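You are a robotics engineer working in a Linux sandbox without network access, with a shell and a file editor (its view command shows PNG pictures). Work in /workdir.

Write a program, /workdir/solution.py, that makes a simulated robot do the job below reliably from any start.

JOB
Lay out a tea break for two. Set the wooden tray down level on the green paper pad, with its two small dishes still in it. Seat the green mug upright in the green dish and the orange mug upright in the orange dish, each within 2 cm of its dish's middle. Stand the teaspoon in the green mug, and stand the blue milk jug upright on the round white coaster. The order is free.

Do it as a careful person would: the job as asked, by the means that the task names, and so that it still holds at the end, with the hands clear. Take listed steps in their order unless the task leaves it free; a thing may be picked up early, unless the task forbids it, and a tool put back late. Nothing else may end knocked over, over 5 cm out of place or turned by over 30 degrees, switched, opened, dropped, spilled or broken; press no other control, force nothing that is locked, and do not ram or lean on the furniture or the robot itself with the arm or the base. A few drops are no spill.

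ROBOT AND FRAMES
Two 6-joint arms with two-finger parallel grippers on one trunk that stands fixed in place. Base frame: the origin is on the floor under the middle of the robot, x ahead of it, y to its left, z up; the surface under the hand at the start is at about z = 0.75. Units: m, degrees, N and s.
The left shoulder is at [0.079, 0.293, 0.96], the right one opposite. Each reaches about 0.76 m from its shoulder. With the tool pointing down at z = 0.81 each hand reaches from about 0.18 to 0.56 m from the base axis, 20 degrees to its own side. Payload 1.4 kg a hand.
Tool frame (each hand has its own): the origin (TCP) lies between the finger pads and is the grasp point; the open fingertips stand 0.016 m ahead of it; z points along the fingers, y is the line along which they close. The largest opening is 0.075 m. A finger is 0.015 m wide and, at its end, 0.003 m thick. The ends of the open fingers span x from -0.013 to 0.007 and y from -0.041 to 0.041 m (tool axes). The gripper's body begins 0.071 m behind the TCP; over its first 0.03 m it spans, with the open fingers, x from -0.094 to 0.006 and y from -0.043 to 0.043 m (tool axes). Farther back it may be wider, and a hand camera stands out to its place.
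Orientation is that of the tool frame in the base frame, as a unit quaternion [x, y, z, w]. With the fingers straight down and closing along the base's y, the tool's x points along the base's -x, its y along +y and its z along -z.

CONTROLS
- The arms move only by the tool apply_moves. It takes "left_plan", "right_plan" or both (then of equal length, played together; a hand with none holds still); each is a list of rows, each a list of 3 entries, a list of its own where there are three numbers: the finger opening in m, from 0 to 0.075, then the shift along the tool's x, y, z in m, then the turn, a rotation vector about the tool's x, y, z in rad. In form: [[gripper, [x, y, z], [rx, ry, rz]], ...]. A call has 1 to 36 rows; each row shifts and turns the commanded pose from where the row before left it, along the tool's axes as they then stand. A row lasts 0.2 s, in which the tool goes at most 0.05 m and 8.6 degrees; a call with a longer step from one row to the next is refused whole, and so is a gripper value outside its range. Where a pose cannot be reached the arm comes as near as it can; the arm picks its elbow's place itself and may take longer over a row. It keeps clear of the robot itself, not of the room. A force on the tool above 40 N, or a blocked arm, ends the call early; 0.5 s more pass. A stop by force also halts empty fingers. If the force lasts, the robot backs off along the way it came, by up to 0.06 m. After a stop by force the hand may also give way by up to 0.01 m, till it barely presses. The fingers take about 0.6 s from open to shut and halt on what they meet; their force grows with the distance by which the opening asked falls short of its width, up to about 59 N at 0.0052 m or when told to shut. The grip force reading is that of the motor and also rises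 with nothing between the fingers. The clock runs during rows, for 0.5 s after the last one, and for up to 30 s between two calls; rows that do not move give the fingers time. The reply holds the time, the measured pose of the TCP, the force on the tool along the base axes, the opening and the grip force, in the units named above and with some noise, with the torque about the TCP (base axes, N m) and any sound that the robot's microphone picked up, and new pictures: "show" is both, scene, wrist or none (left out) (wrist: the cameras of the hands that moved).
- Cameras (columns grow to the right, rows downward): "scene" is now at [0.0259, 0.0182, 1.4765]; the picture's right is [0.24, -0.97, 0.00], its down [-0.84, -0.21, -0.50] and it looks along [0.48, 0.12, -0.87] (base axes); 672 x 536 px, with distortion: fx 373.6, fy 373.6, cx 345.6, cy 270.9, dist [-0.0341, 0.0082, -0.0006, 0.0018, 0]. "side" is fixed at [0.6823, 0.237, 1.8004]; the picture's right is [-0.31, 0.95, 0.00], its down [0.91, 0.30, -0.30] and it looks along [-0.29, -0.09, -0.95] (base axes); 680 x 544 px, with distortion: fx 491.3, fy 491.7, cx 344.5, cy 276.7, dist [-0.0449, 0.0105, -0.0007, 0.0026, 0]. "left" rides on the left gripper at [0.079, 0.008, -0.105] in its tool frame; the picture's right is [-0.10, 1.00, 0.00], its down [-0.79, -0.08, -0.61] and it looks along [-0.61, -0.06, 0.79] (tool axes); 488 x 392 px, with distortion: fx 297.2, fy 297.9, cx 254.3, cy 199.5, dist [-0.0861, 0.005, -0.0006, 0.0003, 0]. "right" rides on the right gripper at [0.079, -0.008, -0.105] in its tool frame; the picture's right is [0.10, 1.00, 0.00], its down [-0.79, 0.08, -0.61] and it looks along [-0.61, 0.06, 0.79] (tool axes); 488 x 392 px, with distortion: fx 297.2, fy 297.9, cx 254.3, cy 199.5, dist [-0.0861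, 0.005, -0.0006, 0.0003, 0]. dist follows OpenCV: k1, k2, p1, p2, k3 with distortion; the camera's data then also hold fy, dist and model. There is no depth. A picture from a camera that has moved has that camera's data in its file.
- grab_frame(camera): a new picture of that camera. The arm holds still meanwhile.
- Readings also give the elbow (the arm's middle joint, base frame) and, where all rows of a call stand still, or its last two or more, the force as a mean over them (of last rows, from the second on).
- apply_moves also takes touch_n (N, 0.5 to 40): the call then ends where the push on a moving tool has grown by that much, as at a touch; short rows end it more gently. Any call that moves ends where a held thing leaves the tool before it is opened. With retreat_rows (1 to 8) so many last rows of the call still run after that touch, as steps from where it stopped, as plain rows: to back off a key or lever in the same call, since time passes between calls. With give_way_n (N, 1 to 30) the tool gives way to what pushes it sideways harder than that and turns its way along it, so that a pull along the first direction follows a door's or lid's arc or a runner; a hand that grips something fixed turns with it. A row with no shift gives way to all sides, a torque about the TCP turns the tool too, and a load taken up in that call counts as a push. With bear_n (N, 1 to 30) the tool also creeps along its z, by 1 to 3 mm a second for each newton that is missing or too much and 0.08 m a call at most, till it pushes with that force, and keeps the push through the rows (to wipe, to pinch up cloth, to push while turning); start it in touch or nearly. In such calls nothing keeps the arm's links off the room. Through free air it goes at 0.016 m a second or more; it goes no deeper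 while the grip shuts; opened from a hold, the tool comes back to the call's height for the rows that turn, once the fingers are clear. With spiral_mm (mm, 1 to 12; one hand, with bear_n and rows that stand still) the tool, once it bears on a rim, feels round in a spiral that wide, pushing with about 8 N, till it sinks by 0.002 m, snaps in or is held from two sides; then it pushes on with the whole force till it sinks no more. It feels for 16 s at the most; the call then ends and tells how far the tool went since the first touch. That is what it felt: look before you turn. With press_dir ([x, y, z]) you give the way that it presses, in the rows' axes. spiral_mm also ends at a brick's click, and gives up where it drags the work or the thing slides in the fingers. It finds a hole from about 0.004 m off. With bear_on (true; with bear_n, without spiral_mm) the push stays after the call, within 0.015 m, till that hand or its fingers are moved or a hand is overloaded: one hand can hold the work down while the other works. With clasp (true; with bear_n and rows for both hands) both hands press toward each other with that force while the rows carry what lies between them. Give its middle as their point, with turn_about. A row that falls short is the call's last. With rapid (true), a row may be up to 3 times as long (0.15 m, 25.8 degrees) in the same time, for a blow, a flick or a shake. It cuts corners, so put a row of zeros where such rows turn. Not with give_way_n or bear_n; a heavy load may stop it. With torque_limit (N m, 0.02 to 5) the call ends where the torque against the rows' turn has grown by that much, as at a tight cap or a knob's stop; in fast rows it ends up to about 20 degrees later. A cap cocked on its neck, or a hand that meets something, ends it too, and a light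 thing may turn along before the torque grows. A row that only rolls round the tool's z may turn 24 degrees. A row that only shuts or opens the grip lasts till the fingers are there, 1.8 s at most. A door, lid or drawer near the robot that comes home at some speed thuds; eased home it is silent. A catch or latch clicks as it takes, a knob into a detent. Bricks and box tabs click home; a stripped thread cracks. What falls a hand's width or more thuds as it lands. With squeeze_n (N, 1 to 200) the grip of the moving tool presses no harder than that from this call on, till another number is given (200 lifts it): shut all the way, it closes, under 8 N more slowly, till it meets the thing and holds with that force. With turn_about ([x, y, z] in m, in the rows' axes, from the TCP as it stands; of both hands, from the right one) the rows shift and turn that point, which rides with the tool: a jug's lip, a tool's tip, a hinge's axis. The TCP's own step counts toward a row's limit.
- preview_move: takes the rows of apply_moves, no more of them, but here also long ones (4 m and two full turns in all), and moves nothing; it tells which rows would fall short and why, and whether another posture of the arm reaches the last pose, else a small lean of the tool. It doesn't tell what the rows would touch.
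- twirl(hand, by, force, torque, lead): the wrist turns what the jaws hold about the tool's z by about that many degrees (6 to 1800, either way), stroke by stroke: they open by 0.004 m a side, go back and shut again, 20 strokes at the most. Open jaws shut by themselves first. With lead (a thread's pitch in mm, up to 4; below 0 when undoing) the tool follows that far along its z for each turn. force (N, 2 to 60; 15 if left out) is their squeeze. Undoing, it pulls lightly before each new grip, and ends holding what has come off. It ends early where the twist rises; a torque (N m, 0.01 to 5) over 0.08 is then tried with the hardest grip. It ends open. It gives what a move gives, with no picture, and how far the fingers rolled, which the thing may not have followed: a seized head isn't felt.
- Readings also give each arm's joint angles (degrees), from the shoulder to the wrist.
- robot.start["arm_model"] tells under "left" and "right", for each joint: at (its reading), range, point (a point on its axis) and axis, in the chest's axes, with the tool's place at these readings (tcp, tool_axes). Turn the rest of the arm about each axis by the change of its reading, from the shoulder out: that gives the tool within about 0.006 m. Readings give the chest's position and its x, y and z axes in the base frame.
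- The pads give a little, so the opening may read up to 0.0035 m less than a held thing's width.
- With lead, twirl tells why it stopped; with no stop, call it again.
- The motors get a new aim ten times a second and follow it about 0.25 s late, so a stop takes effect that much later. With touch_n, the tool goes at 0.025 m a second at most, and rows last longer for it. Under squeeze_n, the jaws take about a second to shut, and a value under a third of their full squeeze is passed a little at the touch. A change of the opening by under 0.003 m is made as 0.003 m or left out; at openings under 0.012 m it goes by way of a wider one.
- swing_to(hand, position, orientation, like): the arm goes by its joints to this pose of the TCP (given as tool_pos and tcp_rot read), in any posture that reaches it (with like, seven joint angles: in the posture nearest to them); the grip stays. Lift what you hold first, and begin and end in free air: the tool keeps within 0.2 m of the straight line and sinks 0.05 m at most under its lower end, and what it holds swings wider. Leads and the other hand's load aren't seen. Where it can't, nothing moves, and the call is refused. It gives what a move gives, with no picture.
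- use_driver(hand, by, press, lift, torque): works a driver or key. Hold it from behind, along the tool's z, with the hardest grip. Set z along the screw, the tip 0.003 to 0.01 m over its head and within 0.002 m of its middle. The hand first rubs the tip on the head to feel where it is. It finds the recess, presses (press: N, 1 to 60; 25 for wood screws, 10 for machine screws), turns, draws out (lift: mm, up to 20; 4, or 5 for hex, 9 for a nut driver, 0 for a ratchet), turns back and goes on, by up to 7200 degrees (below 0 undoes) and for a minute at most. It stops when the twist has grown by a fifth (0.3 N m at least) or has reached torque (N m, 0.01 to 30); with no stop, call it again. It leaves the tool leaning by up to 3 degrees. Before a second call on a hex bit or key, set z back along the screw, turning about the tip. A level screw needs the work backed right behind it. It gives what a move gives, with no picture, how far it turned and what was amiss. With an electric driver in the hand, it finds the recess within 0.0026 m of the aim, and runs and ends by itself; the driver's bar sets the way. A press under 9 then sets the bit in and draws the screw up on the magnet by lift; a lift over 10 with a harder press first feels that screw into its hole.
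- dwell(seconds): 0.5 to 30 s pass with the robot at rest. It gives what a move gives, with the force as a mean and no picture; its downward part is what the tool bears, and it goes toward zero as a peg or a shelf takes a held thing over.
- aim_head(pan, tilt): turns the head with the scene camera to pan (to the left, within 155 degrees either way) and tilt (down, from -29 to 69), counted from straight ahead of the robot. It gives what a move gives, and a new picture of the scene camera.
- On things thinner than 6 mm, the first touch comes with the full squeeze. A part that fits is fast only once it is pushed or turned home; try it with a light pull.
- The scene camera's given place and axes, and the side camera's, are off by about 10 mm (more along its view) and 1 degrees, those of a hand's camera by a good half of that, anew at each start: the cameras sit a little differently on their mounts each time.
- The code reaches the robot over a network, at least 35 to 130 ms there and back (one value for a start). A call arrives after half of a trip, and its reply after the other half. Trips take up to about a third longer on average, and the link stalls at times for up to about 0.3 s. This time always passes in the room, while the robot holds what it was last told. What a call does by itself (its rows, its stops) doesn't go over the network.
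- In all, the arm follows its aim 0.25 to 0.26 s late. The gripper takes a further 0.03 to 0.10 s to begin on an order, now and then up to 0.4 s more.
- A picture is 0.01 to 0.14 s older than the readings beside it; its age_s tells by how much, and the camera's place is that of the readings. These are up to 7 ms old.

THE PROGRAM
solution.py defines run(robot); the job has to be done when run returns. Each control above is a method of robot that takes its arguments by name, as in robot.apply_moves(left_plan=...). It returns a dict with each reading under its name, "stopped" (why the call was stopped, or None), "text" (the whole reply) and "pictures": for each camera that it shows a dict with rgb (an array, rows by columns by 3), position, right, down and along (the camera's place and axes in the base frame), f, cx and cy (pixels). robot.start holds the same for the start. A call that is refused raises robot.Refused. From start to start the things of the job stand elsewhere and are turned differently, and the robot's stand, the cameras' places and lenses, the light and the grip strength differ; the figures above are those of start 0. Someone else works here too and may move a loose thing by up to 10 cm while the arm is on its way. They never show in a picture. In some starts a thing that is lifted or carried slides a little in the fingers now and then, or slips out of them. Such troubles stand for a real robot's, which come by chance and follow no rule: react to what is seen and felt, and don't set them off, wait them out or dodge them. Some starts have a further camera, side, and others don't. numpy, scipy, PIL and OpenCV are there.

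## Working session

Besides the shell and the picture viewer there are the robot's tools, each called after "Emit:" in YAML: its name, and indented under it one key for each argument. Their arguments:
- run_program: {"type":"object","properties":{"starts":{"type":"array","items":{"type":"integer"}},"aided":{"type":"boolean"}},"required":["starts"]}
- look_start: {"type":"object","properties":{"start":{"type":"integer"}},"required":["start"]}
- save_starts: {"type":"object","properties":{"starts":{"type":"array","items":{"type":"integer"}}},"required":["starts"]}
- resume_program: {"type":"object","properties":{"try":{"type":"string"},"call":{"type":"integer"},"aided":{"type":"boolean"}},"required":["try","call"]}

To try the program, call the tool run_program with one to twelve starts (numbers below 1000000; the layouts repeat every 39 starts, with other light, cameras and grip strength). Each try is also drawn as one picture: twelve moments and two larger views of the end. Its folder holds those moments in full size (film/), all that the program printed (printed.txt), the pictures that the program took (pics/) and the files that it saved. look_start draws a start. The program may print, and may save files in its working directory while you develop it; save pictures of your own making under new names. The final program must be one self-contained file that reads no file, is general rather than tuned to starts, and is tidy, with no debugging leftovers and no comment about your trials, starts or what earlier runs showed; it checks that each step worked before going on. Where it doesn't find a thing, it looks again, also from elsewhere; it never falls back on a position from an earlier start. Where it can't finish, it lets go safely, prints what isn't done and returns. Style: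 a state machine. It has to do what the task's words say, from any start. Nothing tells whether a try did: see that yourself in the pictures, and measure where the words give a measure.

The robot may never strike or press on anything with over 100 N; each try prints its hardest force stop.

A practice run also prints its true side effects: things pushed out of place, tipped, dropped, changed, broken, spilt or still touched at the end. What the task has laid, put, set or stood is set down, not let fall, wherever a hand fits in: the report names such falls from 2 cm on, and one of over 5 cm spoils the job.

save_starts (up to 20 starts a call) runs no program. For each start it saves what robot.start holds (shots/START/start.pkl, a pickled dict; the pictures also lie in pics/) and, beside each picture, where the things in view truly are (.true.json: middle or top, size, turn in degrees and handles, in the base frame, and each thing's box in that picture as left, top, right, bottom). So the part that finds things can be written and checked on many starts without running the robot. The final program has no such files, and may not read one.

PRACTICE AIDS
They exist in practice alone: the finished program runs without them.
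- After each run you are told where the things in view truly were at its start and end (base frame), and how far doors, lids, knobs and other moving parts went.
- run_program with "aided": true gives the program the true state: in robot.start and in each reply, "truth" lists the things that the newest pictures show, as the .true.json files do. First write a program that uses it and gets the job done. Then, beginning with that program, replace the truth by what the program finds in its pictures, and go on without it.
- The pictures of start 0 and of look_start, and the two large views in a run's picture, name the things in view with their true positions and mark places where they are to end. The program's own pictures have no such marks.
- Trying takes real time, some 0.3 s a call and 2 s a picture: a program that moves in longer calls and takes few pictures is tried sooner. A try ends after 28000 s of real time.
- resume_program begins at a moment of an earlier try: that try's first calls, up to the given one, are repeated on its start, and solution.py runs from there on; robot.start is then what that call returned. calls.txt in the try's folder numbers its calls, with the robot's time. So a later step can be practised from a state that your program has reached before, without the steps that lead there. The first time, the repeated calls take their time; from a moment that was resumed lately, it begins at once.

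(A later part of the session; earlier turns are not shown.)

View /workdir/out/m1.png

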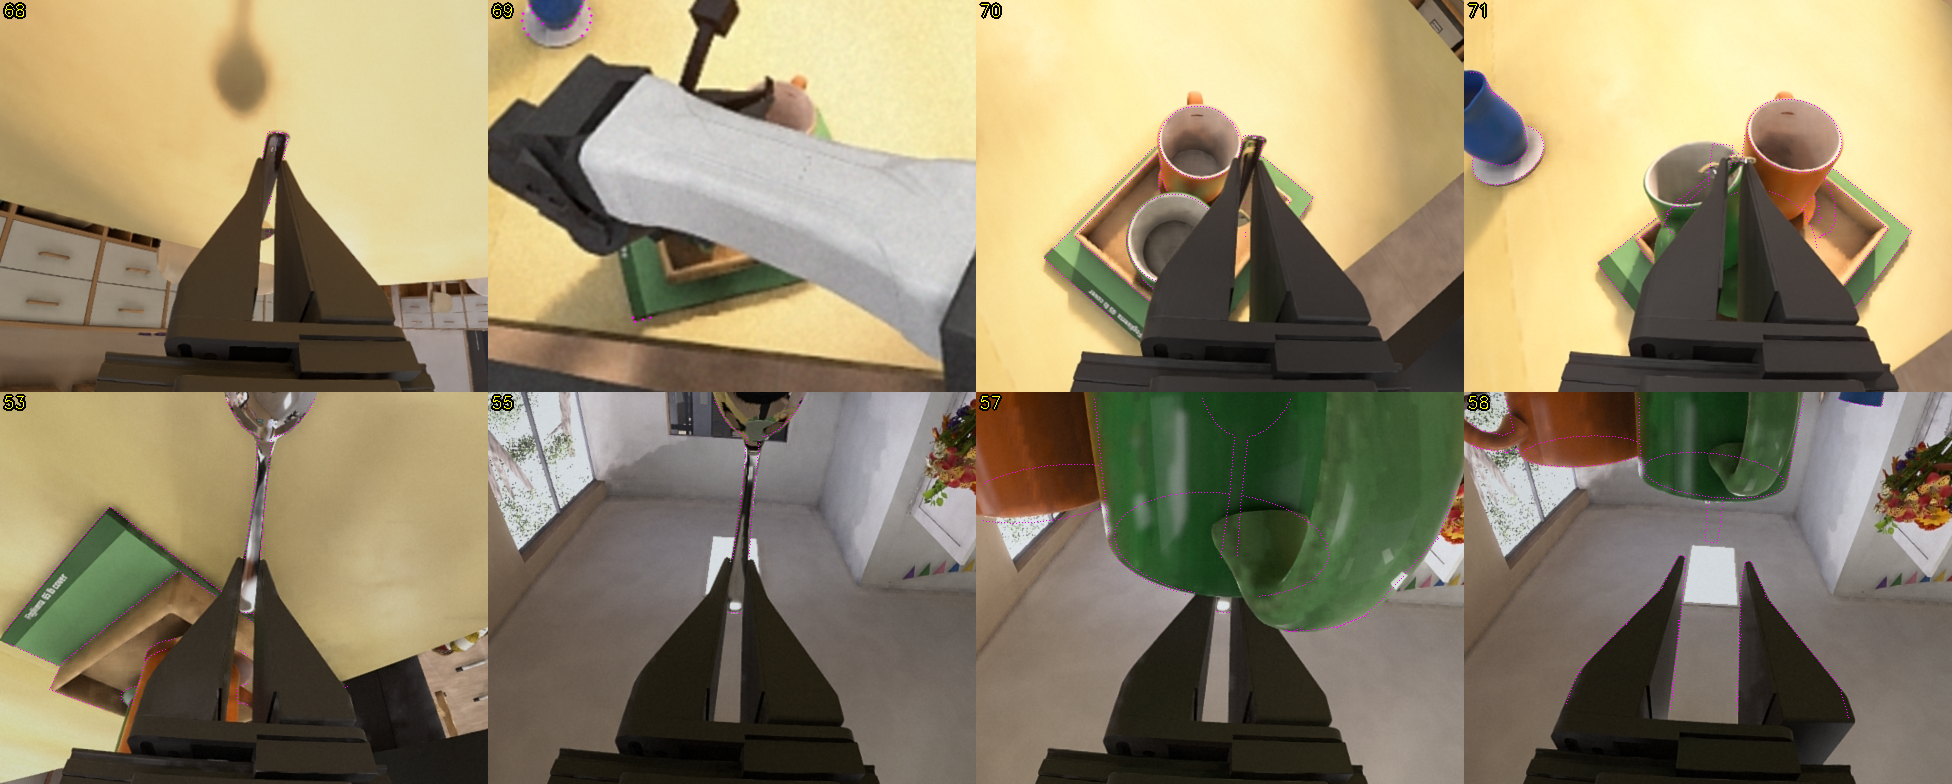

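```bash
cd /workdir; ls; ls prog tools src; wc -l prog/*; cat tools/build.sh; cat prog/a_geometry.py prog/b_things.py
```

```text
out
pics
prog
runs
shots
solution.py
src
start0
tools
prog:
a_geometry.py
b_things.py
c_scene.py
d_planner.py
e_arm.py
f_job.py

src:
core0.py
devlog.py
e1.py
e2.py
explore_lib.py
kin.py
stub_scene.py

tools:
aims.py
build.sh
bundle.py
calib.py
calls.py
col.py
colstat.py
common.py
crops.py
dev.py
evalfit.py
fric.py
handerr.py
handshape.py
kin0.py
mont.py
notes.sh
show.py
spoonpics.py
summ.py
summ2.py
sysid.py
t.py
testfind.py
testplan.py
track.py
  176 prog/a_geometry.py
  162 prog/b_things.py
  445 prog/c_scene.py
  301 prog/d_planner.py
   91 prog/e_arm.py
  251 prog/f_job.py
 1426 total
#!/bin/bash
cd /workdir; python3 - "$1" <<'P'
import sys,glob
s='\n\n'.join(open(f).read().strip('\n')+'\n' for f in sorted(glob.glob('prog/*.py')))
if sys.argv[1]=='dev': s+=open('src/devlog.py').read()
open('solution.py','w').write(s); compile(s,'s','exec'); print(len(s.splitlines()),'lines')
P
"""Lays out a tea break for two.

The program has four layers: geometry, a picture of the scene that is kept up to date from the
cameras (Scene), a planner that picks grasps and paths in it (Planner), and a state machine that
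moves one thing at a time and checks each step (TeaBreak).

Poses are 4 x 4 matrices, mostly in batches. Lengths are in metres, angles in degrees.
"""
from collections import Counter
from dataclasses import dataclass, replace
from itertools import accumulate

import cv2
import numpy as np
from scipy.spatial import cKDTree
from scipy.spatial.transform import Rotation

SIDES = ("left", "right")
TABLE = 0.75
OPEN = 0.075


# ---------------------------------------------------------------- geometry

def shift(x=0.0, y=0.0, z=0.0):
    offset = np.stack(np.broadcast_arrays(x, y, z), -1)
    pose = np.tile(np.eye(4), offset.shape[:-1] + (1, 1))
    pose[..., :3, 3] = offset
    return pose


def turn(axis, angle):
    i, j = {"x": (1, 2), "y": (2, 0), "z": (0, 1)}[axis]
    pose = np.tile(np.eye(4), np.shape(angle) + (1, 1))
    pose[..., i, i] = pose[..., j, j] = np.cos(np.radians(angle))
    pose[..., j, i] = np.sin(np.radians(angle))
    pose[..., i, j] = -pose[..., j, i]
    return pose


def pointing(heading, tilt=0.0, lean=0.0):
    """A tool that points down, tilted towards a heading and leant along its closing line."""
    return turn("z", heading) @ turn("y", 180 - tilt) @ turn("x", lean)


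def frame(position, axes):
    pose = shift(*position)
    pose[:3, :3] = axes
    return pose


def nudge(step):
    """The pose for a shift and a rotation vector (radians)."""
    return frame(step[:3], cv2.Rodrigues(np.array(step[3:], float))[0])


def step_between(start, end):
    local = np.linalg.inv(start) @ end
    return np.r_[local[:3, 3], Rotation.from_matrix(local[:3, :3]).as_rotvec()]


def transform(pose, points):
    return np.asarray(points) @ np.swapaxes(pose[..., :3, :3], -1, -2) + pose[..., None, :3, 3]


def distance(a, b):
    return np.linalg.norm(a[..., :3, 3] - b[..., :3, 3], axis=-1)


def tilt_of(pose):
    return np.degrees(np.arccos(np.clip(pose[..., 2, 2], -1, 1)))


def yaw_of(pose):
    return np.degrees(np.arctan2(pose[..., 1, 0], pose[..., 0, 0]))


def levelled(pose, height):
    return shift(pose[0, 3], pose[1, 3], height) @ turn("z", yaw_of(pose))


def wrap(angle):
    return (angle + 180) % 360 - 180


def ramp(value, zero, one):
    return np.clip((value - zero) / (one - zero), 0, 1)


def grid(*axes):
    return [values.ravel() for values in np.meshgrid(*axes, indexing="ij")]


# ---------------------------------------------------------------- the arms

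ARM_BASE = {"left": (0.06, 0.3, 0.96), "right": (0.06, -0.3, 0.96)}
SHOULDER, UPPER_ARM, FOREARM, WRIST = 0.02, 0.264, (-0.06, 0.0, 0.245), 0.074
FORE, CROOK = np.linalg.norm(FOREARM), np.arctan2(-FOREARM[0], FOREARM[2])
HAND = (0.044, 0.0, 0.1663)
JOINT_MIN = np.array([-140.0, -86.0, 19.0, -87.0, -87.0, -117.0])
JOINT_MAX = np.array([140.0, 116.0, 172.0, 87.0, 87.0, 117.0])


def link_poses(side, joints):
    """The pose of each of the six joints, then that of the tool."""
    offsets = (ARM_BASE[side], (SHOULDER, 0, 0), (0, 0, UPPER_ARM), FOREARM, (0, 0, WRIST), (0, 0, 0))
    poses = [np.eye(4)]
    for offset, axis, angle in zip(offsets, "zyyyxz", np.moveaxis(joints, -1, 0)):
        poses.append(poses[-1] @ shift(*offset) @ turn(axis, angle))
    return poses[1:] + [poses[-1] @ shift(*HAND)]


def tool_pose(side, joints):
    return link_poses(side, joints)[-1]


def stretch_at(elbow):
    """The distance from shoulder to wrist."""
    return np.sqrt(UPPER_ARM ** 2 + FORE ** 2 + 2 * UPPER_ARM * FORE * np.cos(np.radians(elbow) - CROOK))


def joints_for(side, tool):
    """Joint angles for a tool pose. Out of reach the elbow is past its limit by a degree for each millimetre."""
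    wrist = tool[..., :3, 3] - tool[..., :3, :3] @ np.array(HAND) - ARM_BASE[side]
    swing = np.arctan2(wrist[..., 1], wrist[..., 0])
    local = turn("z", -np.degrees(swing)) @ tool
    yaw = -np.arcsin(np.clip(local[..., 1, 2], -1, 1))
    pitch = np.arctan2(local[..., 0, 2], local[..., 2, 2]) % (2 * np.pi)
    roll = np.arctan2(local[..., 1, 0], local[..., 1, 1])
    out = np.hypot(wrist[..., 0], wrist[..., 1]) - SHOULDER - WRIST * np.sin(pitch)
    up = wrist[..., 2] - WRIST * np.cos(pitch)
    stretch = np.minimum(np.hypot(out, up), stretch_at(JOINT_MIN[2]))
    bend = np.arccos(np.clip((stretch ** 2 - UPPER_ARM ** 2 - FORE ** 2) / (2 * UPPER_ARM * FORE), -1, 1))
    shoulder = np.arctan2(out, up) - np.arctan2(FORE * np.sin(bend), UPPER_ARM + FORE * np.cos(bend))
    elbow = bend + CROOK
    beyond = np.radians(1000 * (np.hypot(out, up) - stretch))
    return np.degrees(np.stack([swing, shoulder, elbow - beyond, pitch - shoulder - elbow, yaw, roll], -1))


def joint_room(joints):
    """Degrees left in the tightest joint, or millimetres of reach if that is less; below zero a pose cannot be reached."""
    reach = 1000 * (stretch_at(JOINT_MIN[2]) - stretch_at(np.maximum(joints[..., 2], JOINT_MIN[2])))
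    return np.minimum(np.minimum(joints - JOINT_MIN, JOINT_MAX - joints).min(-1), reach)


def within_limits(joints):
    return np.clip(joints, JOINT_MIN, JOINT_MAX)


def jacobian(side, joints):
    """The step of the tool, along its own axes, for each radian of each joint."""
    *links, tool = link_poses(side, joints)
    columns = []
    for link, axis in zip(links, (2, 1, 1, 1, 0, 2)):
        local = np.linalg.inv(tool) @ link
        columns.append(np.r_[np.cross(local[:3, 3], local[:3, axis]), local[:3, axis]])
    return np.transpose(columns)


# Balls (x, y, z, radius) that cover the hand, in the tool frame, and the links, by their index.
PALM_BALLS = np.array([(x, y, -0.083, 0.013) for x in (-0.082, -0.056, -0.03, -0.005) for y in (-0.031, 0, 0.031)]
                      + [(-0.044, 0, -0.12, 0.034), (-0.044, 0, -0.166, 0.038),
                         (0.02, 0, -0.12, 0.008), (0.052, 0, -0.118, 0.008), (0.085, 0, -0.113, 0.016)])
FINGER_BALLS = np.array([(0.003, 0.001, 0.014, 0.002), (-0.006, 0.001, 0.014, 0.002), (0.001, 0.003, -0.005, 0.004),
                         (-0.017, 0.003, -0.005, 0.004), (-0.002, 0.007, -0.028, 0.008), (-0.03, 0.007, -0.028, 0.008),
                         (-0.006, 0.012, -0.055, 0.012), (-0.045, 0.012, -0.055, 0.012),
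                         (-0.006, 0.013, -0.078, 0.013), (-0.078, 0.013, -0.078, 0.013)])
LINK_BALLS = {2: np.array([(0, 0, 0, 0.05)] + [(-0.06, 0, z, 0.04) for z in (0.06, 0.12, 0.18, 0.245)]),
              3: np.array([(-0.07, 0, 0.074, 0.044), (-0.05, 0, 0.02, 0.035)])}


def finger_balls(gap):
    one = FINGER_BALLS + (0, gap / 2, 0, 0)
    return np.vstack([one, one * (1, -1, 1, 1)])


# ---------------------------------------------------------------- the things

def ring(radius, z, count=40):
    angles = np.arange(count) * 2 * np.pi / count
    return np.c_[radius * np.cos(angles), radius * np.sin(angles), np.full(count, z)]


def lathe(*profile, count=40):
    return np.vstack([ring(radius, z, count) for radius, z in profile])


def oblong(half_x, half_y, z, count=12):
    corners = np.array([(-1, -1), (1, -1), (1, 1), (-1, 1), (-1, -1)]) * (half_x, half_y)
    flat = np.vstack([np.linspace(a, b, count, endpoint=False) for a, b in zip(corners, corners[1:])])
    return np.c_[flat, np.full(len(flat), z)]


def tube(sections):
    """Convex pieces that join each cross-section to the next."""
    return [np.vstack(pair) for pair in zip(sections, sections[1:])]


def handle_sections(x, z, reach, rise, thick, wide):
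    around = np.arange(8) * np.pi / 4
    return np.array([np.c_[x + (reach + thick * np.cos(around)) * np.cos(angle), wide * np.sin(around),
                           z + (rise + thick * np.cos(around)) * np.sin(angle)]
                     for angle in np.radians(np.linspace(-105, 110, 9))])


@dataclass
class Probe:
    """Points of a thing at which a picture must show a paint."""
    paint: str
    points: np.ndarray
    beside: np.ndarray = None   # for each point, one just off the thing that must look different
    facing: np.ndarray = None   # for each point, the side from which it can be seen
    against: str = "table"      # the paint that is expected beside it


@dataclass
class Shape:
    """A kind of thing. Its origin is at its foot; a handle points along x, the spoon's stem against it."""
    parts: list    # (paint, convex pieces), in the order in which they cover each other
    probes: list
    solids: list   # rounded blocks to keep clear of: x, half length, half width, rounding, bottom, top
    level: int     # things of a higher level stand on those of a lower one
    yaws: range    # the turns at which the probes are tried
    weight: float = 0.0


MUG_HEIGHT, MUG_RADIUS, MUG_FLOOR = 0.095, 0.039, 0.008
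PAD_HEIGHT, COASTER_HEIGHT, TRAY_FLOOR, DISH_SEAT = 0.007, 0.005, 0.005, 0.0175
TRAY_HALF, PAD_HALF = np.array([0.085, 0.1]), np.array([0.106, 0.1405])
SPOON_TIP, SPOON_END = 0.022, -0.118
ROUND = range(1)


def mug_shape(paint):
    grip = handle_sections(0.0448, 0.057, 0.027, 0.0285, 0.0045, 0.007)
    wall, mouth = lathe((0.034, 0.015), (0.036, 0.045), (0.038, 0.08), count=20), lathe((0.031, 0.095), (0.02, 0.095), count=12)
    return Shape([(paint, [lathe((0.0328, 0), (0.0373, 0.005), (0.0395, 0.0965))] + tube(grip)), ("mouth", [ring(0.038, 0.0965)])],
                 [Probe(paint, wall, facing=wall * (1, 1, 0)), Probe("mouth", mouth, facing=mouth * (0, 0, 1))],
                 [(0, 0, 0, MUG_RADIUS, 0, MUG_HEIGHT), (0.055, 0.015, 0, 0.007, 0.025, 0.09)], 3, ROUND, 3.2)


def jug_shape():
    grip = handle_sections(0.04, 0.065, 0.032, 0.027, 0.004, 0.006)
    spout = [(-0.038, y, 0.1005) for y in (-0.003, 0.003)]
    body = [lathe((0.0247, 0), (0.0325, 0.02), (0.0371, 0.038), (0.0345, 0.055), (0.0297, 0.074)),
            lathe((0.0297, 0.074), (0.028, 0.085)), np.vstack([lathe((0.028, 0.085), (0.0303, 0.1005)), spout])]
    return Shape([("blue", body + tube(grip))],
                 [Probe("blue", lathe((0.019, 0.008), (0.031, 0.038), (0.024, 0.097), count=16))],
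                 [(0, 0, 0, 0.037, 0, 0.062), (0, 0, 0, 0.03, 0.062, 0.1), (-0.03, 0.004, 0, 0.005, 0.085, 0.1),
                  (0.05, 0.02, 0, 0.006, 0.034, 0.096)], 3, ROUND, 3.0)


def spoon_shape():
    bowl = np.vstack([ring(1, 0.0105) * (SPOON_TIP, 0.0145, 1), ring(1, 0.002) * (0.011, 0.007, 1)])
    x, half, z = np.transpose([(SPOON_END, 0.004, 0.002), (-0.098, 0.0048, 0.008), (-0.073, 0.0035, 0.012),
                               (-0.043, 0.002, 0.013), (-0.021, 0.002, 0.0105)])
    stem = tube([np.array([(x[i], y, z[i] + dz) for y in (-half[i], half[i]) for dz in (-0.001, 0.001)]) for i in range(len(x))])
    along = np.linspace(SPOON_END + 0.006, -0.03, 20)
    spine = np.c_[along, 0 * along, np.interp(along, x, z)]
    return Shape([("steel", [bowl] + stem)],
                 [Probe("steel", ring(0.008, 0.01, 16), ring(0.03, 0.01, 16)),
                  Probe("steel", spine, spine + np.outer((-1) ** np.arange(len(spine)), (0, 0.013, 0)))],
                 [(-0.056, 0.056, 0, 0.006, 0, 0.014), (0, 0.007, 0, 0.015, 0, 0.012)], 1, range(0, 360, 2), 0.3)


def tray_shape():
    out = np.sign(oblong(1, 1, 0)) * (abs(oblong(1, 1, 0)) == 1)
    foot, top = oblong(*TRAY_HALF, 0), oblong(*TRAY_HALF, 0.03)
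    return Shape([("wood", [np.vstack([oblong(0.083, 0.099, z) for z in (0, 0.029)])]), ("shade", [oblong(0.079, 0.094, 0.029)])],
                 [Probe("wood", foot - 0.005 * out + (0, 0, 0.003), foot + 0.008 * out, out + (0, 0, 0.2)),
                  Probe("wood", top - 0.006 * out - (0, 0, 0.002), top + 0.007 * out, (0, 0, 0.2) - out)],
                 [(0, *TRAY_HALF, 0, 0, 0.03)], 1, range(-90, 90, 5), 4.2)


def dish_shape(paint):
    return Shape([(paint, [ring(0.045, 0.0185)])], [Probe(paint, ring(0.035, 0.015), ring(0.054, 0.018), against="shade")],
                 [(0, 0, 0, 0.036, 0, 0.011), (0, 0, 0, 0.045, 0.011, 0.018)], 2, ROUND)


SHAPES = {
    "jug": jug_shape(),
    "green mug": mug_shape("green"),
    "orange mug": mug_shape("orange"),
    "green dish": dish_shape("mint"),
    "orange dish": dish_shape("peach"),
    "tray": tray_shape(),
    "pad": Shape([("paper", [oblong(*PAD_HALF + 0.001, PAD_HEIGHT)])],
                 [Probe("paper", ring(0.098, PAD_HEIGHT, 24)),
                  Probe("paper", oblong(*PAD_HALF - 0.011, PAD_HEIGHT), oblong(*PAD_HALF + 0.011, PAD_HEIGHT))],
                 [(0, *PAD_HALF, 0, 0, PAD_HEIGHT)], 0, range(-90, 90, 4)),
    "coaster": Shape([("white", [ring(0.047, COASTER_HEIGHT)])],
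                     [Probe("white", ring(0.04, COASTER_HEIGHT), ring(0.056, COASTER_HEIGHT))],
                     [(0, 0, 0, 0.047, 0, COASTER_HEIGHT)], 0, ROUND),
    "spoon": spoon_shape(),
}
DISHES = {"green mug": "green dish", "orange mug": "orange dish"}
SUPPORTS = {"tray": "pad", **DISHES, "jug": "coaster", "spoon": "green mug"}   # in the order of the work
VESSELS = ("jug", *DISHES)
PLATE_HALF, PLATE_TOP = (0.15, 0.45), 0.89   # the plate on which the arms stand


def with_contents(name):
    return (name, *DISHES.values()) if name == "tray" else (name,)


def skin_balls(name):
    """Points spread over the outside of a thing, as balls without a radius."""
    points = np.vstack([piece for _, pieces in SHAPES[name].parts for piece in pieces])
    chosen = [points[0]]
    while len(chosen) < 30:
        chosen.append(points[np.linalg.norm(points[:, None] - chosen, axis=2).min(1).argmax()])
    return np.c_[chosen, np.zeros(len(chosen))]


SKINS = {name: skin_balls(name) for name in SHAPES}


def finger_pieces(gap):
    sections = [np.array([(x, y, z) for x in (0.0054, back) for y in (0, thick)]) + (0, gap / 2 + 0.0004, 0)
                for z, back, thick in ((0.016, -0.008, 0.003), (-0.009, -0.024, 0.0067), (-0.03, -0.038, 0.0156),
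                                       (-0.05, -0.052, 0.0243), (-0.071, -0.066, 0.0233))]
    return [piece * (1, side, 1) for piece in tube(sections) for side in (1, -1)]


def palm_pieces(gap):
    return [np.vstack([oblong(half_x, half_y, z) + (x, y, 0) for z in (-0.1, front)])
            for x, y, half_x, half_y, front in ((-0.029, 0, 0.041, gap / 2 + 0.03, -0.065), (-0.046, 0.005, 0.044, 0.065, -0.068))]


def arm_pieces(side, joints, gap):
    """Convex pieces that amply cover an arm as seen from afar."""
    links = link_poses(side, joints)
    corners = np.transpose(grid(*[(-1, 1)] * 3))
    foot, upper_arm = (np.array([(0, 0, z, 0.05) for z in ends]) for ends in ((-0.05, 0), (0, UPPER_ARM)))
    groups = [(links[0], foot), (links[1], upper_arm), (links[2], LINK_BALLS[2]), (links[3], LINK_BALLS[3])]
    groups += [(links[-1], balls) for balls in (PALM_BALLS[:-3], PALM_BALLS[-3:], *np.split(finger_balls(gap), 2))]
    return [transform(pose, (balls[:, None, :3] + corners * (0.012 + 0.7 * balls[:, None, 3:])).reshape(-1, 3))
            for pose, balls in groups]
```

```bash
cd /workdir; cat prog/c_scene.py
```

```text
# ---------------------------------------------------------------- seeing

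# Each paint as log red over green, log blue over green and log brightness, all relative to the table top.
PAINTS = {"table": (0, 0, 0), "paper": (-0.42, -0.03, -0.14), "green": (-0.62, -0.4, -0.8), "orange": (0.54, -0.8, -0.8),
          "mint": (-0.48, -0.1, -0.28), "peach": (0.34, -0.15, -0.35), "blue": (-0.62, 0.87, -1.0),
          "white": (-0.09, 0.34, 0.19), "wood": (0.12, 0, -0.2), "mouth": (-0.05, 0.26, -0.3),
          "steel": (-0.02, 0.3, -0.4), "dark": (-0.08, 0.3, -1.5), "shade": (0.2, 0.05, -0.85)}
FOUND, IN_SIGHT = 0.6, 0.3   # the least match, and the least share in sight, at which a thing counts as seen


def contrast_axis(paint, behind):
    """Weights that turn the difference between two paints into 1, trusting hue more than brightness."""
    change = np.subtract(paint, behind)
    weighted = change * (1, 0.6, 0.15)
    return weighted / np.maximum((weighted * change).sum(-1, keepdims=True), 1e-3)


def backdrops(layers):
    """The colour behind a thing that stands on the bare table, or before each of the layers."""
    return np.array([PAINTS["table"]] + [PAINTS[paint or "table"] for _, paint, _ in layers])


class View:
    """A picture, with maps of how well each pixel suits each paint."""

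    def __init__(self, picture):
        self.rgb = picture["rgb"].astype(np.float32)
        self.size = np.array(self.rgb.shape[1::-1])
        self.focal = np.array([picture["f"], picture.get("fy", picture["f"])])
        self.centre = np.array([picture["cx"], picture["cy"]])
        self.distortion = picture.get("dist", np.zeros(5))
        axes = Rotation.from_matrix(np.transpose([picture[key] for key in ("right", "down", "along")]))
        self.given_pose = frame(picture["position"], axes.as_matrix())
        red, green, blue = np.moveaxis(np.log(cv2.GaussianBlur(self.rgb, (0, 0), 0.7) + 6), 2, 0)
        u, v, light = red - green - 0.09, blue - green + 0.35, green - 5.3
        self.colour = np.dstack([u, v, light])
        greenish, reddish = ramp(u, -0.15, -0.3) * ramp(v, 0.4, 0.25), ramp(u, 0.14, 0.24)
        grey = ramp(v, 0.08, 0.18) * ramp(abs(u + 0.04), 0.24, 0.16)
        woody = ramp(u, -0.08, 0) * ramp(u, 0.5, 0.38)
        self.maps = {"paper": greenish, "mint": greenish, "green": ramp(u + 0.15 * v, -0.1, -0.22) * ramp(v, 0.2, 0.1),
                     "peach": reddish * ramp(u - 0.8 * v + 0.3 * light, -0.05, 0.1), "orange": reddish,
                     "blue": ramp(v - u, 0.6, 0.9) * ramp(v, 0.35, 0.5), "white": grey * ramp(light, -0.7, -0.4),
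                     "mouth": grey * ramp(light, -2.2, -1.7), "steel": ramp(v, -0.15, -0.05) * ramp(abs(u), 0.3, 0.2),
                     "wood": woody, "shade": woody, "dark": ramp(light, -0.4, -0.8),
                     "table": ramp(abs(u), 0.16, 0.12) * ramp(v, 0.11, 0.08) * ramp(light, -0.8, -0.6)}

    def pixels(self, points):
        x, y = np.moveaxis(points[..., :2] / np.maximum(points[..., 2:], 1e-3), -1, 0)
        k1, k2, p1, p2 = self.distortion[:4]
        r2 = np.minimum(x * x + y * y, 2.0)
        k = 1 + k1 * r2 + k2 * r2 * r2
        return np.stack([x * k + 2 * p1 * x * y + p2 * (r2 + 2 * x * x),
                         y * k + 2 * p2 * x * y + p1 * (r2 + 2 * y * y)], -1) * self.focal + self.centre

    def inside(self, pixels, border=1):
        return ((pixels > border) & (pixels < self.size - 1 - border)).all(-1)

    def sample(self, image, pixels):
        return cv2.remap(image, pixels.astype(np.float32), None, cv2.INTER_LINEAR, borderMode=cv2.BORDER_REPLICATE)

    def match(self, probes, poses, hidden):
        """For poses in the camera's frame: how well the probes suit the picture, and what share of them is in sight."""
        scores, shares = [], []
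        for probe in probes:
            points = transform(poses, probe.points)
            pixels = self.pixels(points)
            weight = np.ones(points.shape[:2])
            if probe.facing is not None:
                facing = probe.facing @ np.swapaxes(poses[:, :3, :3], 1, 2)
                cosine = -(facing * points).sum(2) / np.linalg.norm(facing, axis=2) / np.linalg.norm(points, axis=2)
                weight = ramp(cosine, 0.03, 0.2)
            seen = weight * self.inside(pixels) * (points[..., 2] > 0.03) * (self.sample(hidden, pixels) == 0)
            suits = self.sample(self.maps[probe.paint], pixels)
            if probe.beside is not None:
                beside = self.pixels(transform(poses, probe.beside))
                seen *= self.inside(beside) * (self.sample(hidden, beside) == 0)
                change = self.sample(self.colour, pixels) - self.sample(self.colour, beside)
                suits = suits * ramp(change @ contrast_axis(PAINTS[probe.paint], PAINTS[probe.against]), 0.05, 0.35)
            scores.append(((seen * suits).sum(1) + FOUND) / (seen.sum(1) + 1))
            shares.append(seen.sum(1) / np.maximum(weight.sum(1), 1e-6))
        return (np.min(scores, 0) + np.mean(scores, 0)) / 2, np.mean(shares, 0)

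    @staticmethod
    def outlines(pieces):
        """The corners of each convex piece's outline, in the camera's frame."""
        for piece in pieces:
            piece = piece[piece[:, 2] > 0.02]
            flat = (piece[:, :2] / piece[:, 2:]).astype(np.float32)
            if len(piece) > 2 and (flat.min(0) < 1.5).all() and (flat.max(0) > -1.5).all():
                corners = cv2.convexHull(flat, returnPoints=False)[:, 0]
                yield piece[np.r_[corners, corners[0]]]

    def draw(self, layers):
        """For layers (owner, paint, pieces) from back to front: the number of the one that each pixel shows."""
        index = np.zeros(self.rgb.shape[:2], np.uint8)
        for number, (_, _, pieces) in enumerate(layers, 1):
            for corners in self.outlines(pieces):
                cv2.fillPoly(index, [np.round(np.clip(self.pixels(corners), -3000, 3000) * 8).astype(np.int32)], number, shift=3)
        return index

    def trace(self, layers, spacing=4):
        """Samples the outlines that stay in sight: their layer, the layer behind, the point and its normal."""
        samples = [np.zeros((0, 6))]
        for number, (_, paint, pieces) in enumerate(layers, 1):
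            for corners in self.outlines(pieces if paint else ()):
                sides = np.diff(np.clip(self.pixels(corners), -3000, 3000), axis=0)
                lengths = np.hypot(*sides.T) + 1e-9
                ends = np.r_[0, np.cumsum(lengths)]
                way = np.arange(spacing / 2, ends[-1], spacing)
                k = np.searchsorted(ends, way) - 1
                share = ((way - ends[k]) / lengths[k])[:, None]
                share = share * corners[k, 2:] / (share * corners[k, 2:] + (1 - share) * corners[k + 1, 2:])
                samples.append(np.c_[np.full(len(k), number), corners[k] + (corners[k + 1] - corners[k]) * share,
                                     sides[k, ::-1] * (1, -1) / lengths[k, None]])
        samples = np.vstack(samples)
        samples = samples[self.inside(self.pixels(samples[:, 1:4]), 5)]
        layer, points, normals = samples[:, 0].astype(int), samples[:, 1:4], samples[:, 4:]
        index, pixels = self.draw(layers), self.pixels(points)
        deep, within, behind, far = (index[tuple(np.round(pixels + off * normals).astype(int).T[::-1])] for off in (-3, -1, 2.5, 4.5))
        free = (within == layer) & (deep <= layer) & (behind < layer) & (far < layer)
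        return layer[free], behind[free], points[free], normals[free]

    def edges(self, paint, behind, pixels, normals, reach):
        """Looks across one outline for a paint's edge: how many pixels out it lies, and how sure that is."""
        def across(image, offsets):
            return self.sample(image, pixels[:, None] + normals[:, None] * offsets[..., None])

        wide = np.arange(-reach - 4, reach + 5.0)[None]
        level = (across(self.colour, wide) * contrast_axis(PAINTS[paint], behind)[:, None]).sum(2)
        step = cv2.filter2D(level, -1, np.array([[0.2, 0.4, 0.4, 0, -0.4, -0.4, -0.2]]))
        suits = across(self.maps[paint], wide)
        peak = (step[:, 4:-4] >= step[:, 3:-5]) & (step[:, 4:-4] >= step[:, 5:-3])
        sure = peak * ramp(step[:, 4:-4], 0.05, 0.55) * np.maximum(suits[:, 3:-5], suits[:, 2:-6])
        offsets, rows, expected, slack = wide[0, 4:-4], np.arange(len(pixels)), 0, reach
        if reach > 5:
            shifts = np.transpose(grid(*[np.linspace(-reach, reach, 25)] * 2))
            shifts = shifts[np.hypot(*shifts.T) <= reach]
            slack = 2 + reach / 8
            spread = cv2.dilate(sure, np.ones((1, 1 + 2 * int(slack / 2)), np.uint8))
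            votes = spread[rows, np.round(shifts @ normals.T).astype(int) + reach].sum(1)
            expected = normals @ shifts[np.argmax(votes * (1 - 0.3 * (shifts ** 2).sum(1) / reach ** 2)), :, None]
        nearness = np.exp(-0.7 * ((offsets - expected) / slack) ** 2) * np.ones_like(sure)
        best = np.argmax(sure * nearness, 1)
        fine = offsets[best, None] + np.arange(-3, 3.1, 0.5)
        strip = across(self.rgb, fine)
        slope = -(np.diff(strip, axis=1) * (strip[:, :3].mean(1) - strip[:, -3:].mean(1))[:, None]).sum(2)
        slope = np.maximum(slope, 0) ** 2 + 1e-6
        sure = sure[rows, best] * (nearness[rows, best] > 0.1)
        return (slope * (fine[:, 1:] - 0.25)).sum(1) / slope.sum(1), sure * (sure > 0.2)


def spread(shifts, turns):
    """Standard deviations of a step, from millimetres and degrees."""
    return np.r_[np.broadcast_to(shifts, 3) / 1000, np.radians(np.broadcast_to(turns, 3))]


CAMERA_ERROR, MOUNT_ERROR = spread((8, 8, 14), 0.9), spread((3, 3, 6), 0.5)
JOINT_ERROR, FLEX = np.radians((0.8, 0.6, 0.6, 2.0, 2.0, 3.0)), spread(1.5, 0.7)
STANDING, IN_HAND = spread((12, 12, 0.5), (0.3, 0.3, 12)), spread(4, 5)
SET_DOWN = spread((4, 4, 1.5), (1.5, 1.5, 4))
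DRIFT, SLIDE = spread((1, 1, 0.1), (0.05, 0.05, 1)), spread(1.5, 2)


class Scene:
    """Where things, hands and cameras truly are: a tree of poses, each with a Kalman filtered correction.

    A hand's pose is its reading, corrected for constant errors of the joints and for a flex that
    changes with the posture. Every picture is fitted with all of these at once.
    """

    def __init__(self, start):
        nodes = [*SHAPES, *SIDES, *(side + " joints" for side in SIDES), *(name + " camera" for name in (*SIDES, "scene", "side"))]
        self.slot = {node: slice(6 * i, 6 * i + 6) for i, node in enumerate(nodes)}
        self.mean, self.covariance = np.zeros(6 * len(nodes)), np.eye(6 * len(nodes))
        self.parent, self.base, self.lever, self.joints, self.gap = {}, {}, {}, {}, {}
        self.missing = set(SHAPES)
        self.bare_table = np.zeros((0, 2), np.float32)
        for side in SIDES:
            self.reset(side + " joints", None, np.eye(4), JOINT_ERROR)
            self.reset(side, side + " joints", np.eye(4), FLEX)
        self.read(start)
        for side in SIDES:
            mount = np.linalg.inv(self.reading(side)) @ View(start["pictures"][side]).given_pose
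            self.reset(side + " camera", side, mount, MOUNT_ERROR)
        for camera in ("scene", "side"):
            self.reset(camera + " camera", None, np.eye(4), CAMERA_ERROR)

    def reset(self, node, parent, pose, deviation):
        slot = self.slot[node]
        self.parent[node], self.base[node], self.mean[slot] = parent, pose, 0
        self.covariance[slot], self.covariance[:, slot] = 0, 0
        self.covariance[slot, slot] = np.diag(deviation ** 2)

    def loosen(self, node, deviation):
        self.covariance[self.slot[node], self.slot[node]] += np.diag(deviation ** 2)

    def read(self, reply):
        for side in SIDES:
            reading = frame(reply[side + "_tool_pos"], Rotation.from_quat(reply[side + "_tcp_rot"]).as_matrix())
            joints = joints_for(side, reading)
            kept = np.exp(-np.linalg.norm(joints - self.joints.get(side, joints)) / 80)
            slot = self.slot[side]
            self.mean[slot] *= kept
            self.covariance[slot] *= kept
            self.covariance[:, slot] *= kept
            self.loosen(side, FLEX * np.sqrt(1 - kept ** 2))
            self.base[side + " joints"], self.lever[side + " joints"] = reading, jacobian(side, joints)
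            self.joints[side], self.gap[side] = joints, reply[side + "_finger_gap"]

    def reading(self, side):
        return self.base[side + " joints"]

    def joint_readings(self, side, tools):
        """What the joints read when a hand truly has these poses, or is as near to them as it can come."""
        joints = joints_for(side, tools @ np.linalg.inv(self.local(side))) - np.degrees(self.mean[self.slot[side + " joints"]])
        return within_limits(joints)

    def local(self, node):
        correction = self.mean[self.slot[node]]
        if node in self.lever:
            side = node.split()[0]
            return tool_pose(side, self.joints[side] + np.degrees(correction))
        return self.base[node] @ nudge(correction)

    def pose(self, node):
        return self.pose(self.parent[node]) @ self.local(node) if self.parent[node] else self.local(node)

    def chain(self, node):
        return [node] + self.chain(self.parent[node]) if node else []

    def known(self):
        return [name for name in SHAPES if name in self.base]

    def held(self, name):
        return any(node in SIDES for node in self.chain(name))

    def in_hand(self, name):
        return self.local(name)

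    def attach(self, name, side, pose):
        self.reset(name, side, pose, IN_HAND)

    def centre_in_hand(self, name):
        return transform(self.in_hand(name), SKINS[name][:, :3]).mean(0)

    def lose(self, name):
        """Notes that a thing has dropped from the hand, to somewhere below."""
        pose = self.pose(name)
        self.put(name, levelled(pose, self.floor_under(name, *pose[:2, 3])))
        self.missing |= set(with_contents(name))

    def put(self, name, pose, deviation=STANDING):
        carrier = "tray" if name in DISHES.values() and "tray" in self.base else None
        self.reset(name, carrier, np.linalg.inv(self.pose(carrier)) @ pose if carrier else pose, deviation)

    def floor_under(self, name, x, y):
        """The height at which a thing would stand at these places."""
        floor = np.full(np.shape(x), TABLE + TRAY_FLOOR * (name in DISHES.values()))
        for support, half, rise in (("pad", PAD_HALF, PAD_HEIGHT), ("coaster", 0.035, COASTER_HEIGHT), ("tray", TRAY_HALF, TRAY_FLOOR),
                                    ("green dish", 0.025, DISH_SEAT), ("orange dish", 0.025, DISH_SEAT)):
            if support in self.base and SHAPES[support].level < SHAPES[name].level:
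                pose = self.pose(support)
                over = (abs((np.stack([x, y], -1) - pose[:2, 3]) @ pose[:2, :2]) < half).all(-1)
                floor = np.where(over, np.maximum(floor, pose[2, 3] + rise), floor)
        return floor

    def layers(self, camera, names):
        """What the camera should see, back to front. Layers without a paint only hide others."""
        eye = self.pose(camera + " camera")
        into = np.linalg.inv(eye)

        def order(name):
            return SHAPES[name].level + 5 * (self.held(name) and name != "spoon"), -np.hypot(*(self.pose(name) - eye)[:2, 3])

        layers = [(name, paint, [transform(into @ self.pose(name), piece) for piece in pieces])
                  for name in sorted(names, key=order) for paint, pieces in SHAPES[name].parts
                  if paint != "mouth" or (np.linalg.inv(self.pose(name)) @ eye)[2, 3] > MUG_HEIGHT + 0.01]
        layers.append(("plate", None, [transform(into, oblong(*PLATE_HALF, PLATE_TOP))]))
        for side in SIDES:
            hand = into @ self.pose(side)
            if side == camera:
                empty = self.gap[side] > 0.02 and side not in [self.parent[name] for name in self.known()]
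                layers.append((side, "dark" if empty else None, [transform(hand, piece) for piece in finger_pieces(self.gap[side])]))
                layers.append((side, None, [transform(hand, piece) for piece in palm_pieces(self.gap[side])]))
            else:
                layers.append((side, None, [transform(into, piece) for piece in arm_pieces(side, self.joints[side], self.gap[side])]))
        return layers

    def sensitivity(self, view, camera, owner, points, normals):
        """How far outline points move along their normals, in pixels, with each entry of the state."""
        across = normals * view.focal / points[:, 2:]
        push = np.c_[across, -(across * points[:, :2]).sum(1) / points[:, 2]]
        into = np.linalg.inv(self.pose(camera + " camera"))
        rows = np.zeros((len(points), len(self.mean)))
        for sign, chain in ((1, self.chain(owner)), (-1, self.chain(camera + " camera"))):
            for node in chain:
                pose = into @ self.pose(node)
                local = np.c_[push @ pose[:3, :3], np.cross(points - pose[:3, 3], push) @ pose[:3, :3]]
                rows[:, self.slot[node]] += sign * local @ self.lever.get(node, np.eye(6))
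        return rows

    def fit(self, view, camera, names):
        """Moves the estimate until the outlines lie on the picture's edges. Returns the new covariance."""
        prior, information = self.mean.copy(), np.linalg.inv(self.covariance)
        total = information
        for narrowing in (1, 0.6, 0.3, 0.15, 0, 0):
            layers = self.layers(camera, names)
            layer, behind, points, normals = view.trace(layers)
            found = []
            for number in np.unique(layer):
                (owner, paint, _), own = layers[number - 1], layer == number
                rows = self.sensitivity(view, camera, owner, points[own], normals[own])
                doubt = np.sqrt(((rows @ self.covariance) * rows).sum(1).max())
                reach = max(3, int(narrowing * min(4 + 2.5 * doubt, 50)))
                offsets, sure = view.edges(paint, backdrops(layers)[behind[own]], view.pixels(points[own]), normals[own], reach)
                found.append((rows, offsets, sure / max(2, own.sum() / 15), np.full(own.sum(), reach)))
            if not found:
                break
            rows, offsets, weights, reaches = map(np.concatenate, zip(*found))
            step = np.zeros(len(prior))
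            for tolerance in (1, 0.5, 0.3, 0.2):
                trust = weights / (1 + ((offsets - rows @ step) / np.maximum(tolerance * reaches, 1.2)) ** 2) ** 2
                total = information + rows.T @ (rows * trust[:, None])
                step = np.linalg.solve(total, rows.T @ (trust * offsets) - information @ (self.mean - prior))
            self.mean = self.mean + step
        return np.linalg.inv(total)

    def note_table(self, view, camera):
        """Adds the large stretches of bare table top that a picture shows, as points a centimetre apart."""
        x, y = np.meshgrid(np.arange(-0.2, 1.3, 0.01), np.arange(-1, 1, 0.01))
        spots = transform(np.linalg.inv(self.pose(camera + " camera")), np.dstack([x, y, np.full_like(x, TABLE)]))
        pixels = view.pixels(spots)
        bare = view.inside(pixels) & (spots[..., 2] > 0.1) & (view.sample(view.maps["table"], pixels) > 0.5)
        bare = cv2.morphologyEx(bare.astype(np.uint8), cv2.MORPH_OPEN, np.ones((3, 3), np.uint8))
        stretch = cv2.connectedComponents(bare)[1]
        large = (bare > 0) & (np.bincount(stretch.ravel())[stretch] > 300)
        self.bare_table = np.unique(np.vstack([self.bare_table, np.c_[x[large], y[large]]]).astype(np.float32), axis=0)

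    def on_table(self, poses):
        """Whether poses are within the outline of all the table top that has been seen."""
        if len(self.bare_table) < 3:
            return np.full(len(poses), True)
        outline = cv2.convexHull(self.bare_table)[:, 0]
        sides = np.roll(outline, -1, 0) - outline
        inward = sides[:, ::-1] * (-1, 1) / np.hypot(*sides.T)[:, None]
        return (poses[:, :2, 3] @ inward.T - (outline * inward).sum(1)).min(1) > -0.02

    def is_bare(self, poses, radius):
        """Whether the table top has been seen bare all round poses."""
        seen = cKDTree(self.bare_table).query_ball_point(poses[:, :2, 3], radius, return_length=True)
        return seen > 0.93 * np.pi * (radius / 0.01) ** 2

    def hidden_from(self, view, camera, name, others):
        """The pixels in which the robot or other things may cover a thing."""
        return view.draw(self.layers(camera, [other for other in others if other != name and {name, other} != set(DISHES.values())
                                              and SHAPES[other].level >= SHAPES[name].level])).clip(0, 1)

    def search(self, view, camera, name, others):
        """The pose, on the table within the arms' reach, at which a standing thing suits the picture best."""
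        shape, into = SHAPES[name], np.linalg.inv(self.pose(camera + " camera"))
        hidden = self.hidden_from(view, camera, name, others)
        x, y = grid(np.arange(0.05, 0.96, 0.005), np.arange(-0.75, 0.75, 0.005))
        poses = shift(x, y, self.floor_under(name, x, y))
        likely = (np.hypot(x - 0.06, abs(y) - 0.3) < 0.88) & self.on_table(poses)
        for other in others:
            if {name, other} <= set(with_contents("tray")):
                likely &= distance(poses, self.pose(other)) < (0.08 if "tray" in (name, other) else 0.15)
        poses = poses[likely]
        if name != "tray" and len(shape.yaws) > 1:
            poses = poses[np.argsort(-self.ranks(view, shape.probes[:1], into @ poses, hidden))[:300]]
        poses = (poses[:, None] @ turn("z", np.array(shape.yaws))).reshape(-1, 4, 4)
        return poses[self.ranks(view, shape.probes, into @ poses, hidden).argmax()] if len(poses) else None

    @staticmethod
    def ranks(view, probes, poses, hidden):
        results = [view.match(probes, part, hidden) for part in np.array_split(poses, 1 + len(poses) // 4000) if len(part)]
        return np.concatenate([[]] + [0.3 + (score - 0.3) * np.sqrt(share) for score, share in results])

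    def handle_turn(self, view, camera, name, others):
        """By how much a vessel must be turned for its handle to lie where the picture shows one."""
        paint, pieces = SHAPES[name].parts[0]
        below = self.layers(camera, [other for other in others if other not in VESSELS])
        behind = backdrops(below)[view.draw(below)]
        level = ((view.colour - behind) * contrast_axis(PAINTS[paint], behind)).sum(2)
        near_paint = cv2.dilate(view.maps[paint], np.ones((5, 5), np.uint8))
        gain = (ramp(level, 0.1, 0.5) * near_paint - 0.3) * (self.hidden_from(view, camera, name, others) == 0)
        pose, angles = np.linalg.inv(self.pose(camera + " camera")) @ self.pose(name), np.arange(0, 360, 10)
        areas = np.array([gain[view.draw([(name, paint, [transform(pose @ turn("z", angle), piece) for piece in pieces])]) > 0].sum()
                          for angle in angles]) * (pose[2, 3] / view.focal[0]) ** 2
        settled = np.degrees(np.sqrt(self.covariance[self.slot[name], self.slot[name]][5, 5])) < 8
        return angles[np.argmax(areas + (2e-4 if settled else 3e-5) * (angles == 0))]

    def judge(self, view, camera, name, others, pose=None):
        """True if the picture shows the thing at a pose, False if it shows that it is not there, None if it cannot tell."""
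        pose = np.linalg.inv(self.pose(camera + " camera")) @ (self.pose(name) if pose is None else pose)
        score, share = view.match(SHAPES[name].probes, pose[None], self.hidden_from(view, camera, name, others))
        return None if share[0] < IN_SIGHT else bool(score[0] > FOUND)

    def observe(self, picture, camera, wanted=()):
        """Updates the estimate from a picture, and searches it for wanted things that are not where they were.

        Returns the names of the things that it shows.
        """
        view = View(picture)
        if camera not in SIDES:
            self.base[camera + " camera"] = view.given_pose
            self.note_table(view, camera)
        for name in self.known():
            self.loosen(name, SLIDE if self.parent[name] in SIDES else DRIFT)
        wanted = [name for name in SHAPES if name in wanted and not (name in self.base and self.held(name))]
        names = [name for name in self.known() if name not in self.missing]
        prior = self.mean.copy()

        def refit():
            self.mean = prior.copy()
            return self.fit(view, camera, names)

        def move(name, pose):
            contents = {dish: self.pose(dish) for dish in with_contents(name)[1:] if dish in self.base}
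            for thing, place in {name: pose, **contents}.items():
                self.put(thing, place)
                prior[self.slot[thing]] = 0

        covariance = refit()
        gone = [name for name in names if self.judge(view, camera, name, names) is False]
        if gone:
            names = [name for name in names if name not in gone]
            covariance = refit()
        sought = [name for name in wanted if name not in names]
        for name in sought:
            pose = self.search(view, camera, name, names)
            if pose is not None and self.judge(view, camera, name, names, pose):
                move(name, pose)
                names.append(name)
        if set(sought) & set(names):
            covariance = refit()
        for name in set(wanted) & set(names) & set(VESSELS):
            angle = self.handle_turn(view, camera, name, names)
            if angle:
                move(name, self.pose(name) @ turn("z", angle))
                covariance = refit()
        self.covariance = covariance
        shown = {name for name in names if self.judge(view, camera, name, names)}
        self.missing = (self.missing | set(sought)) - shown
        return shown
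```

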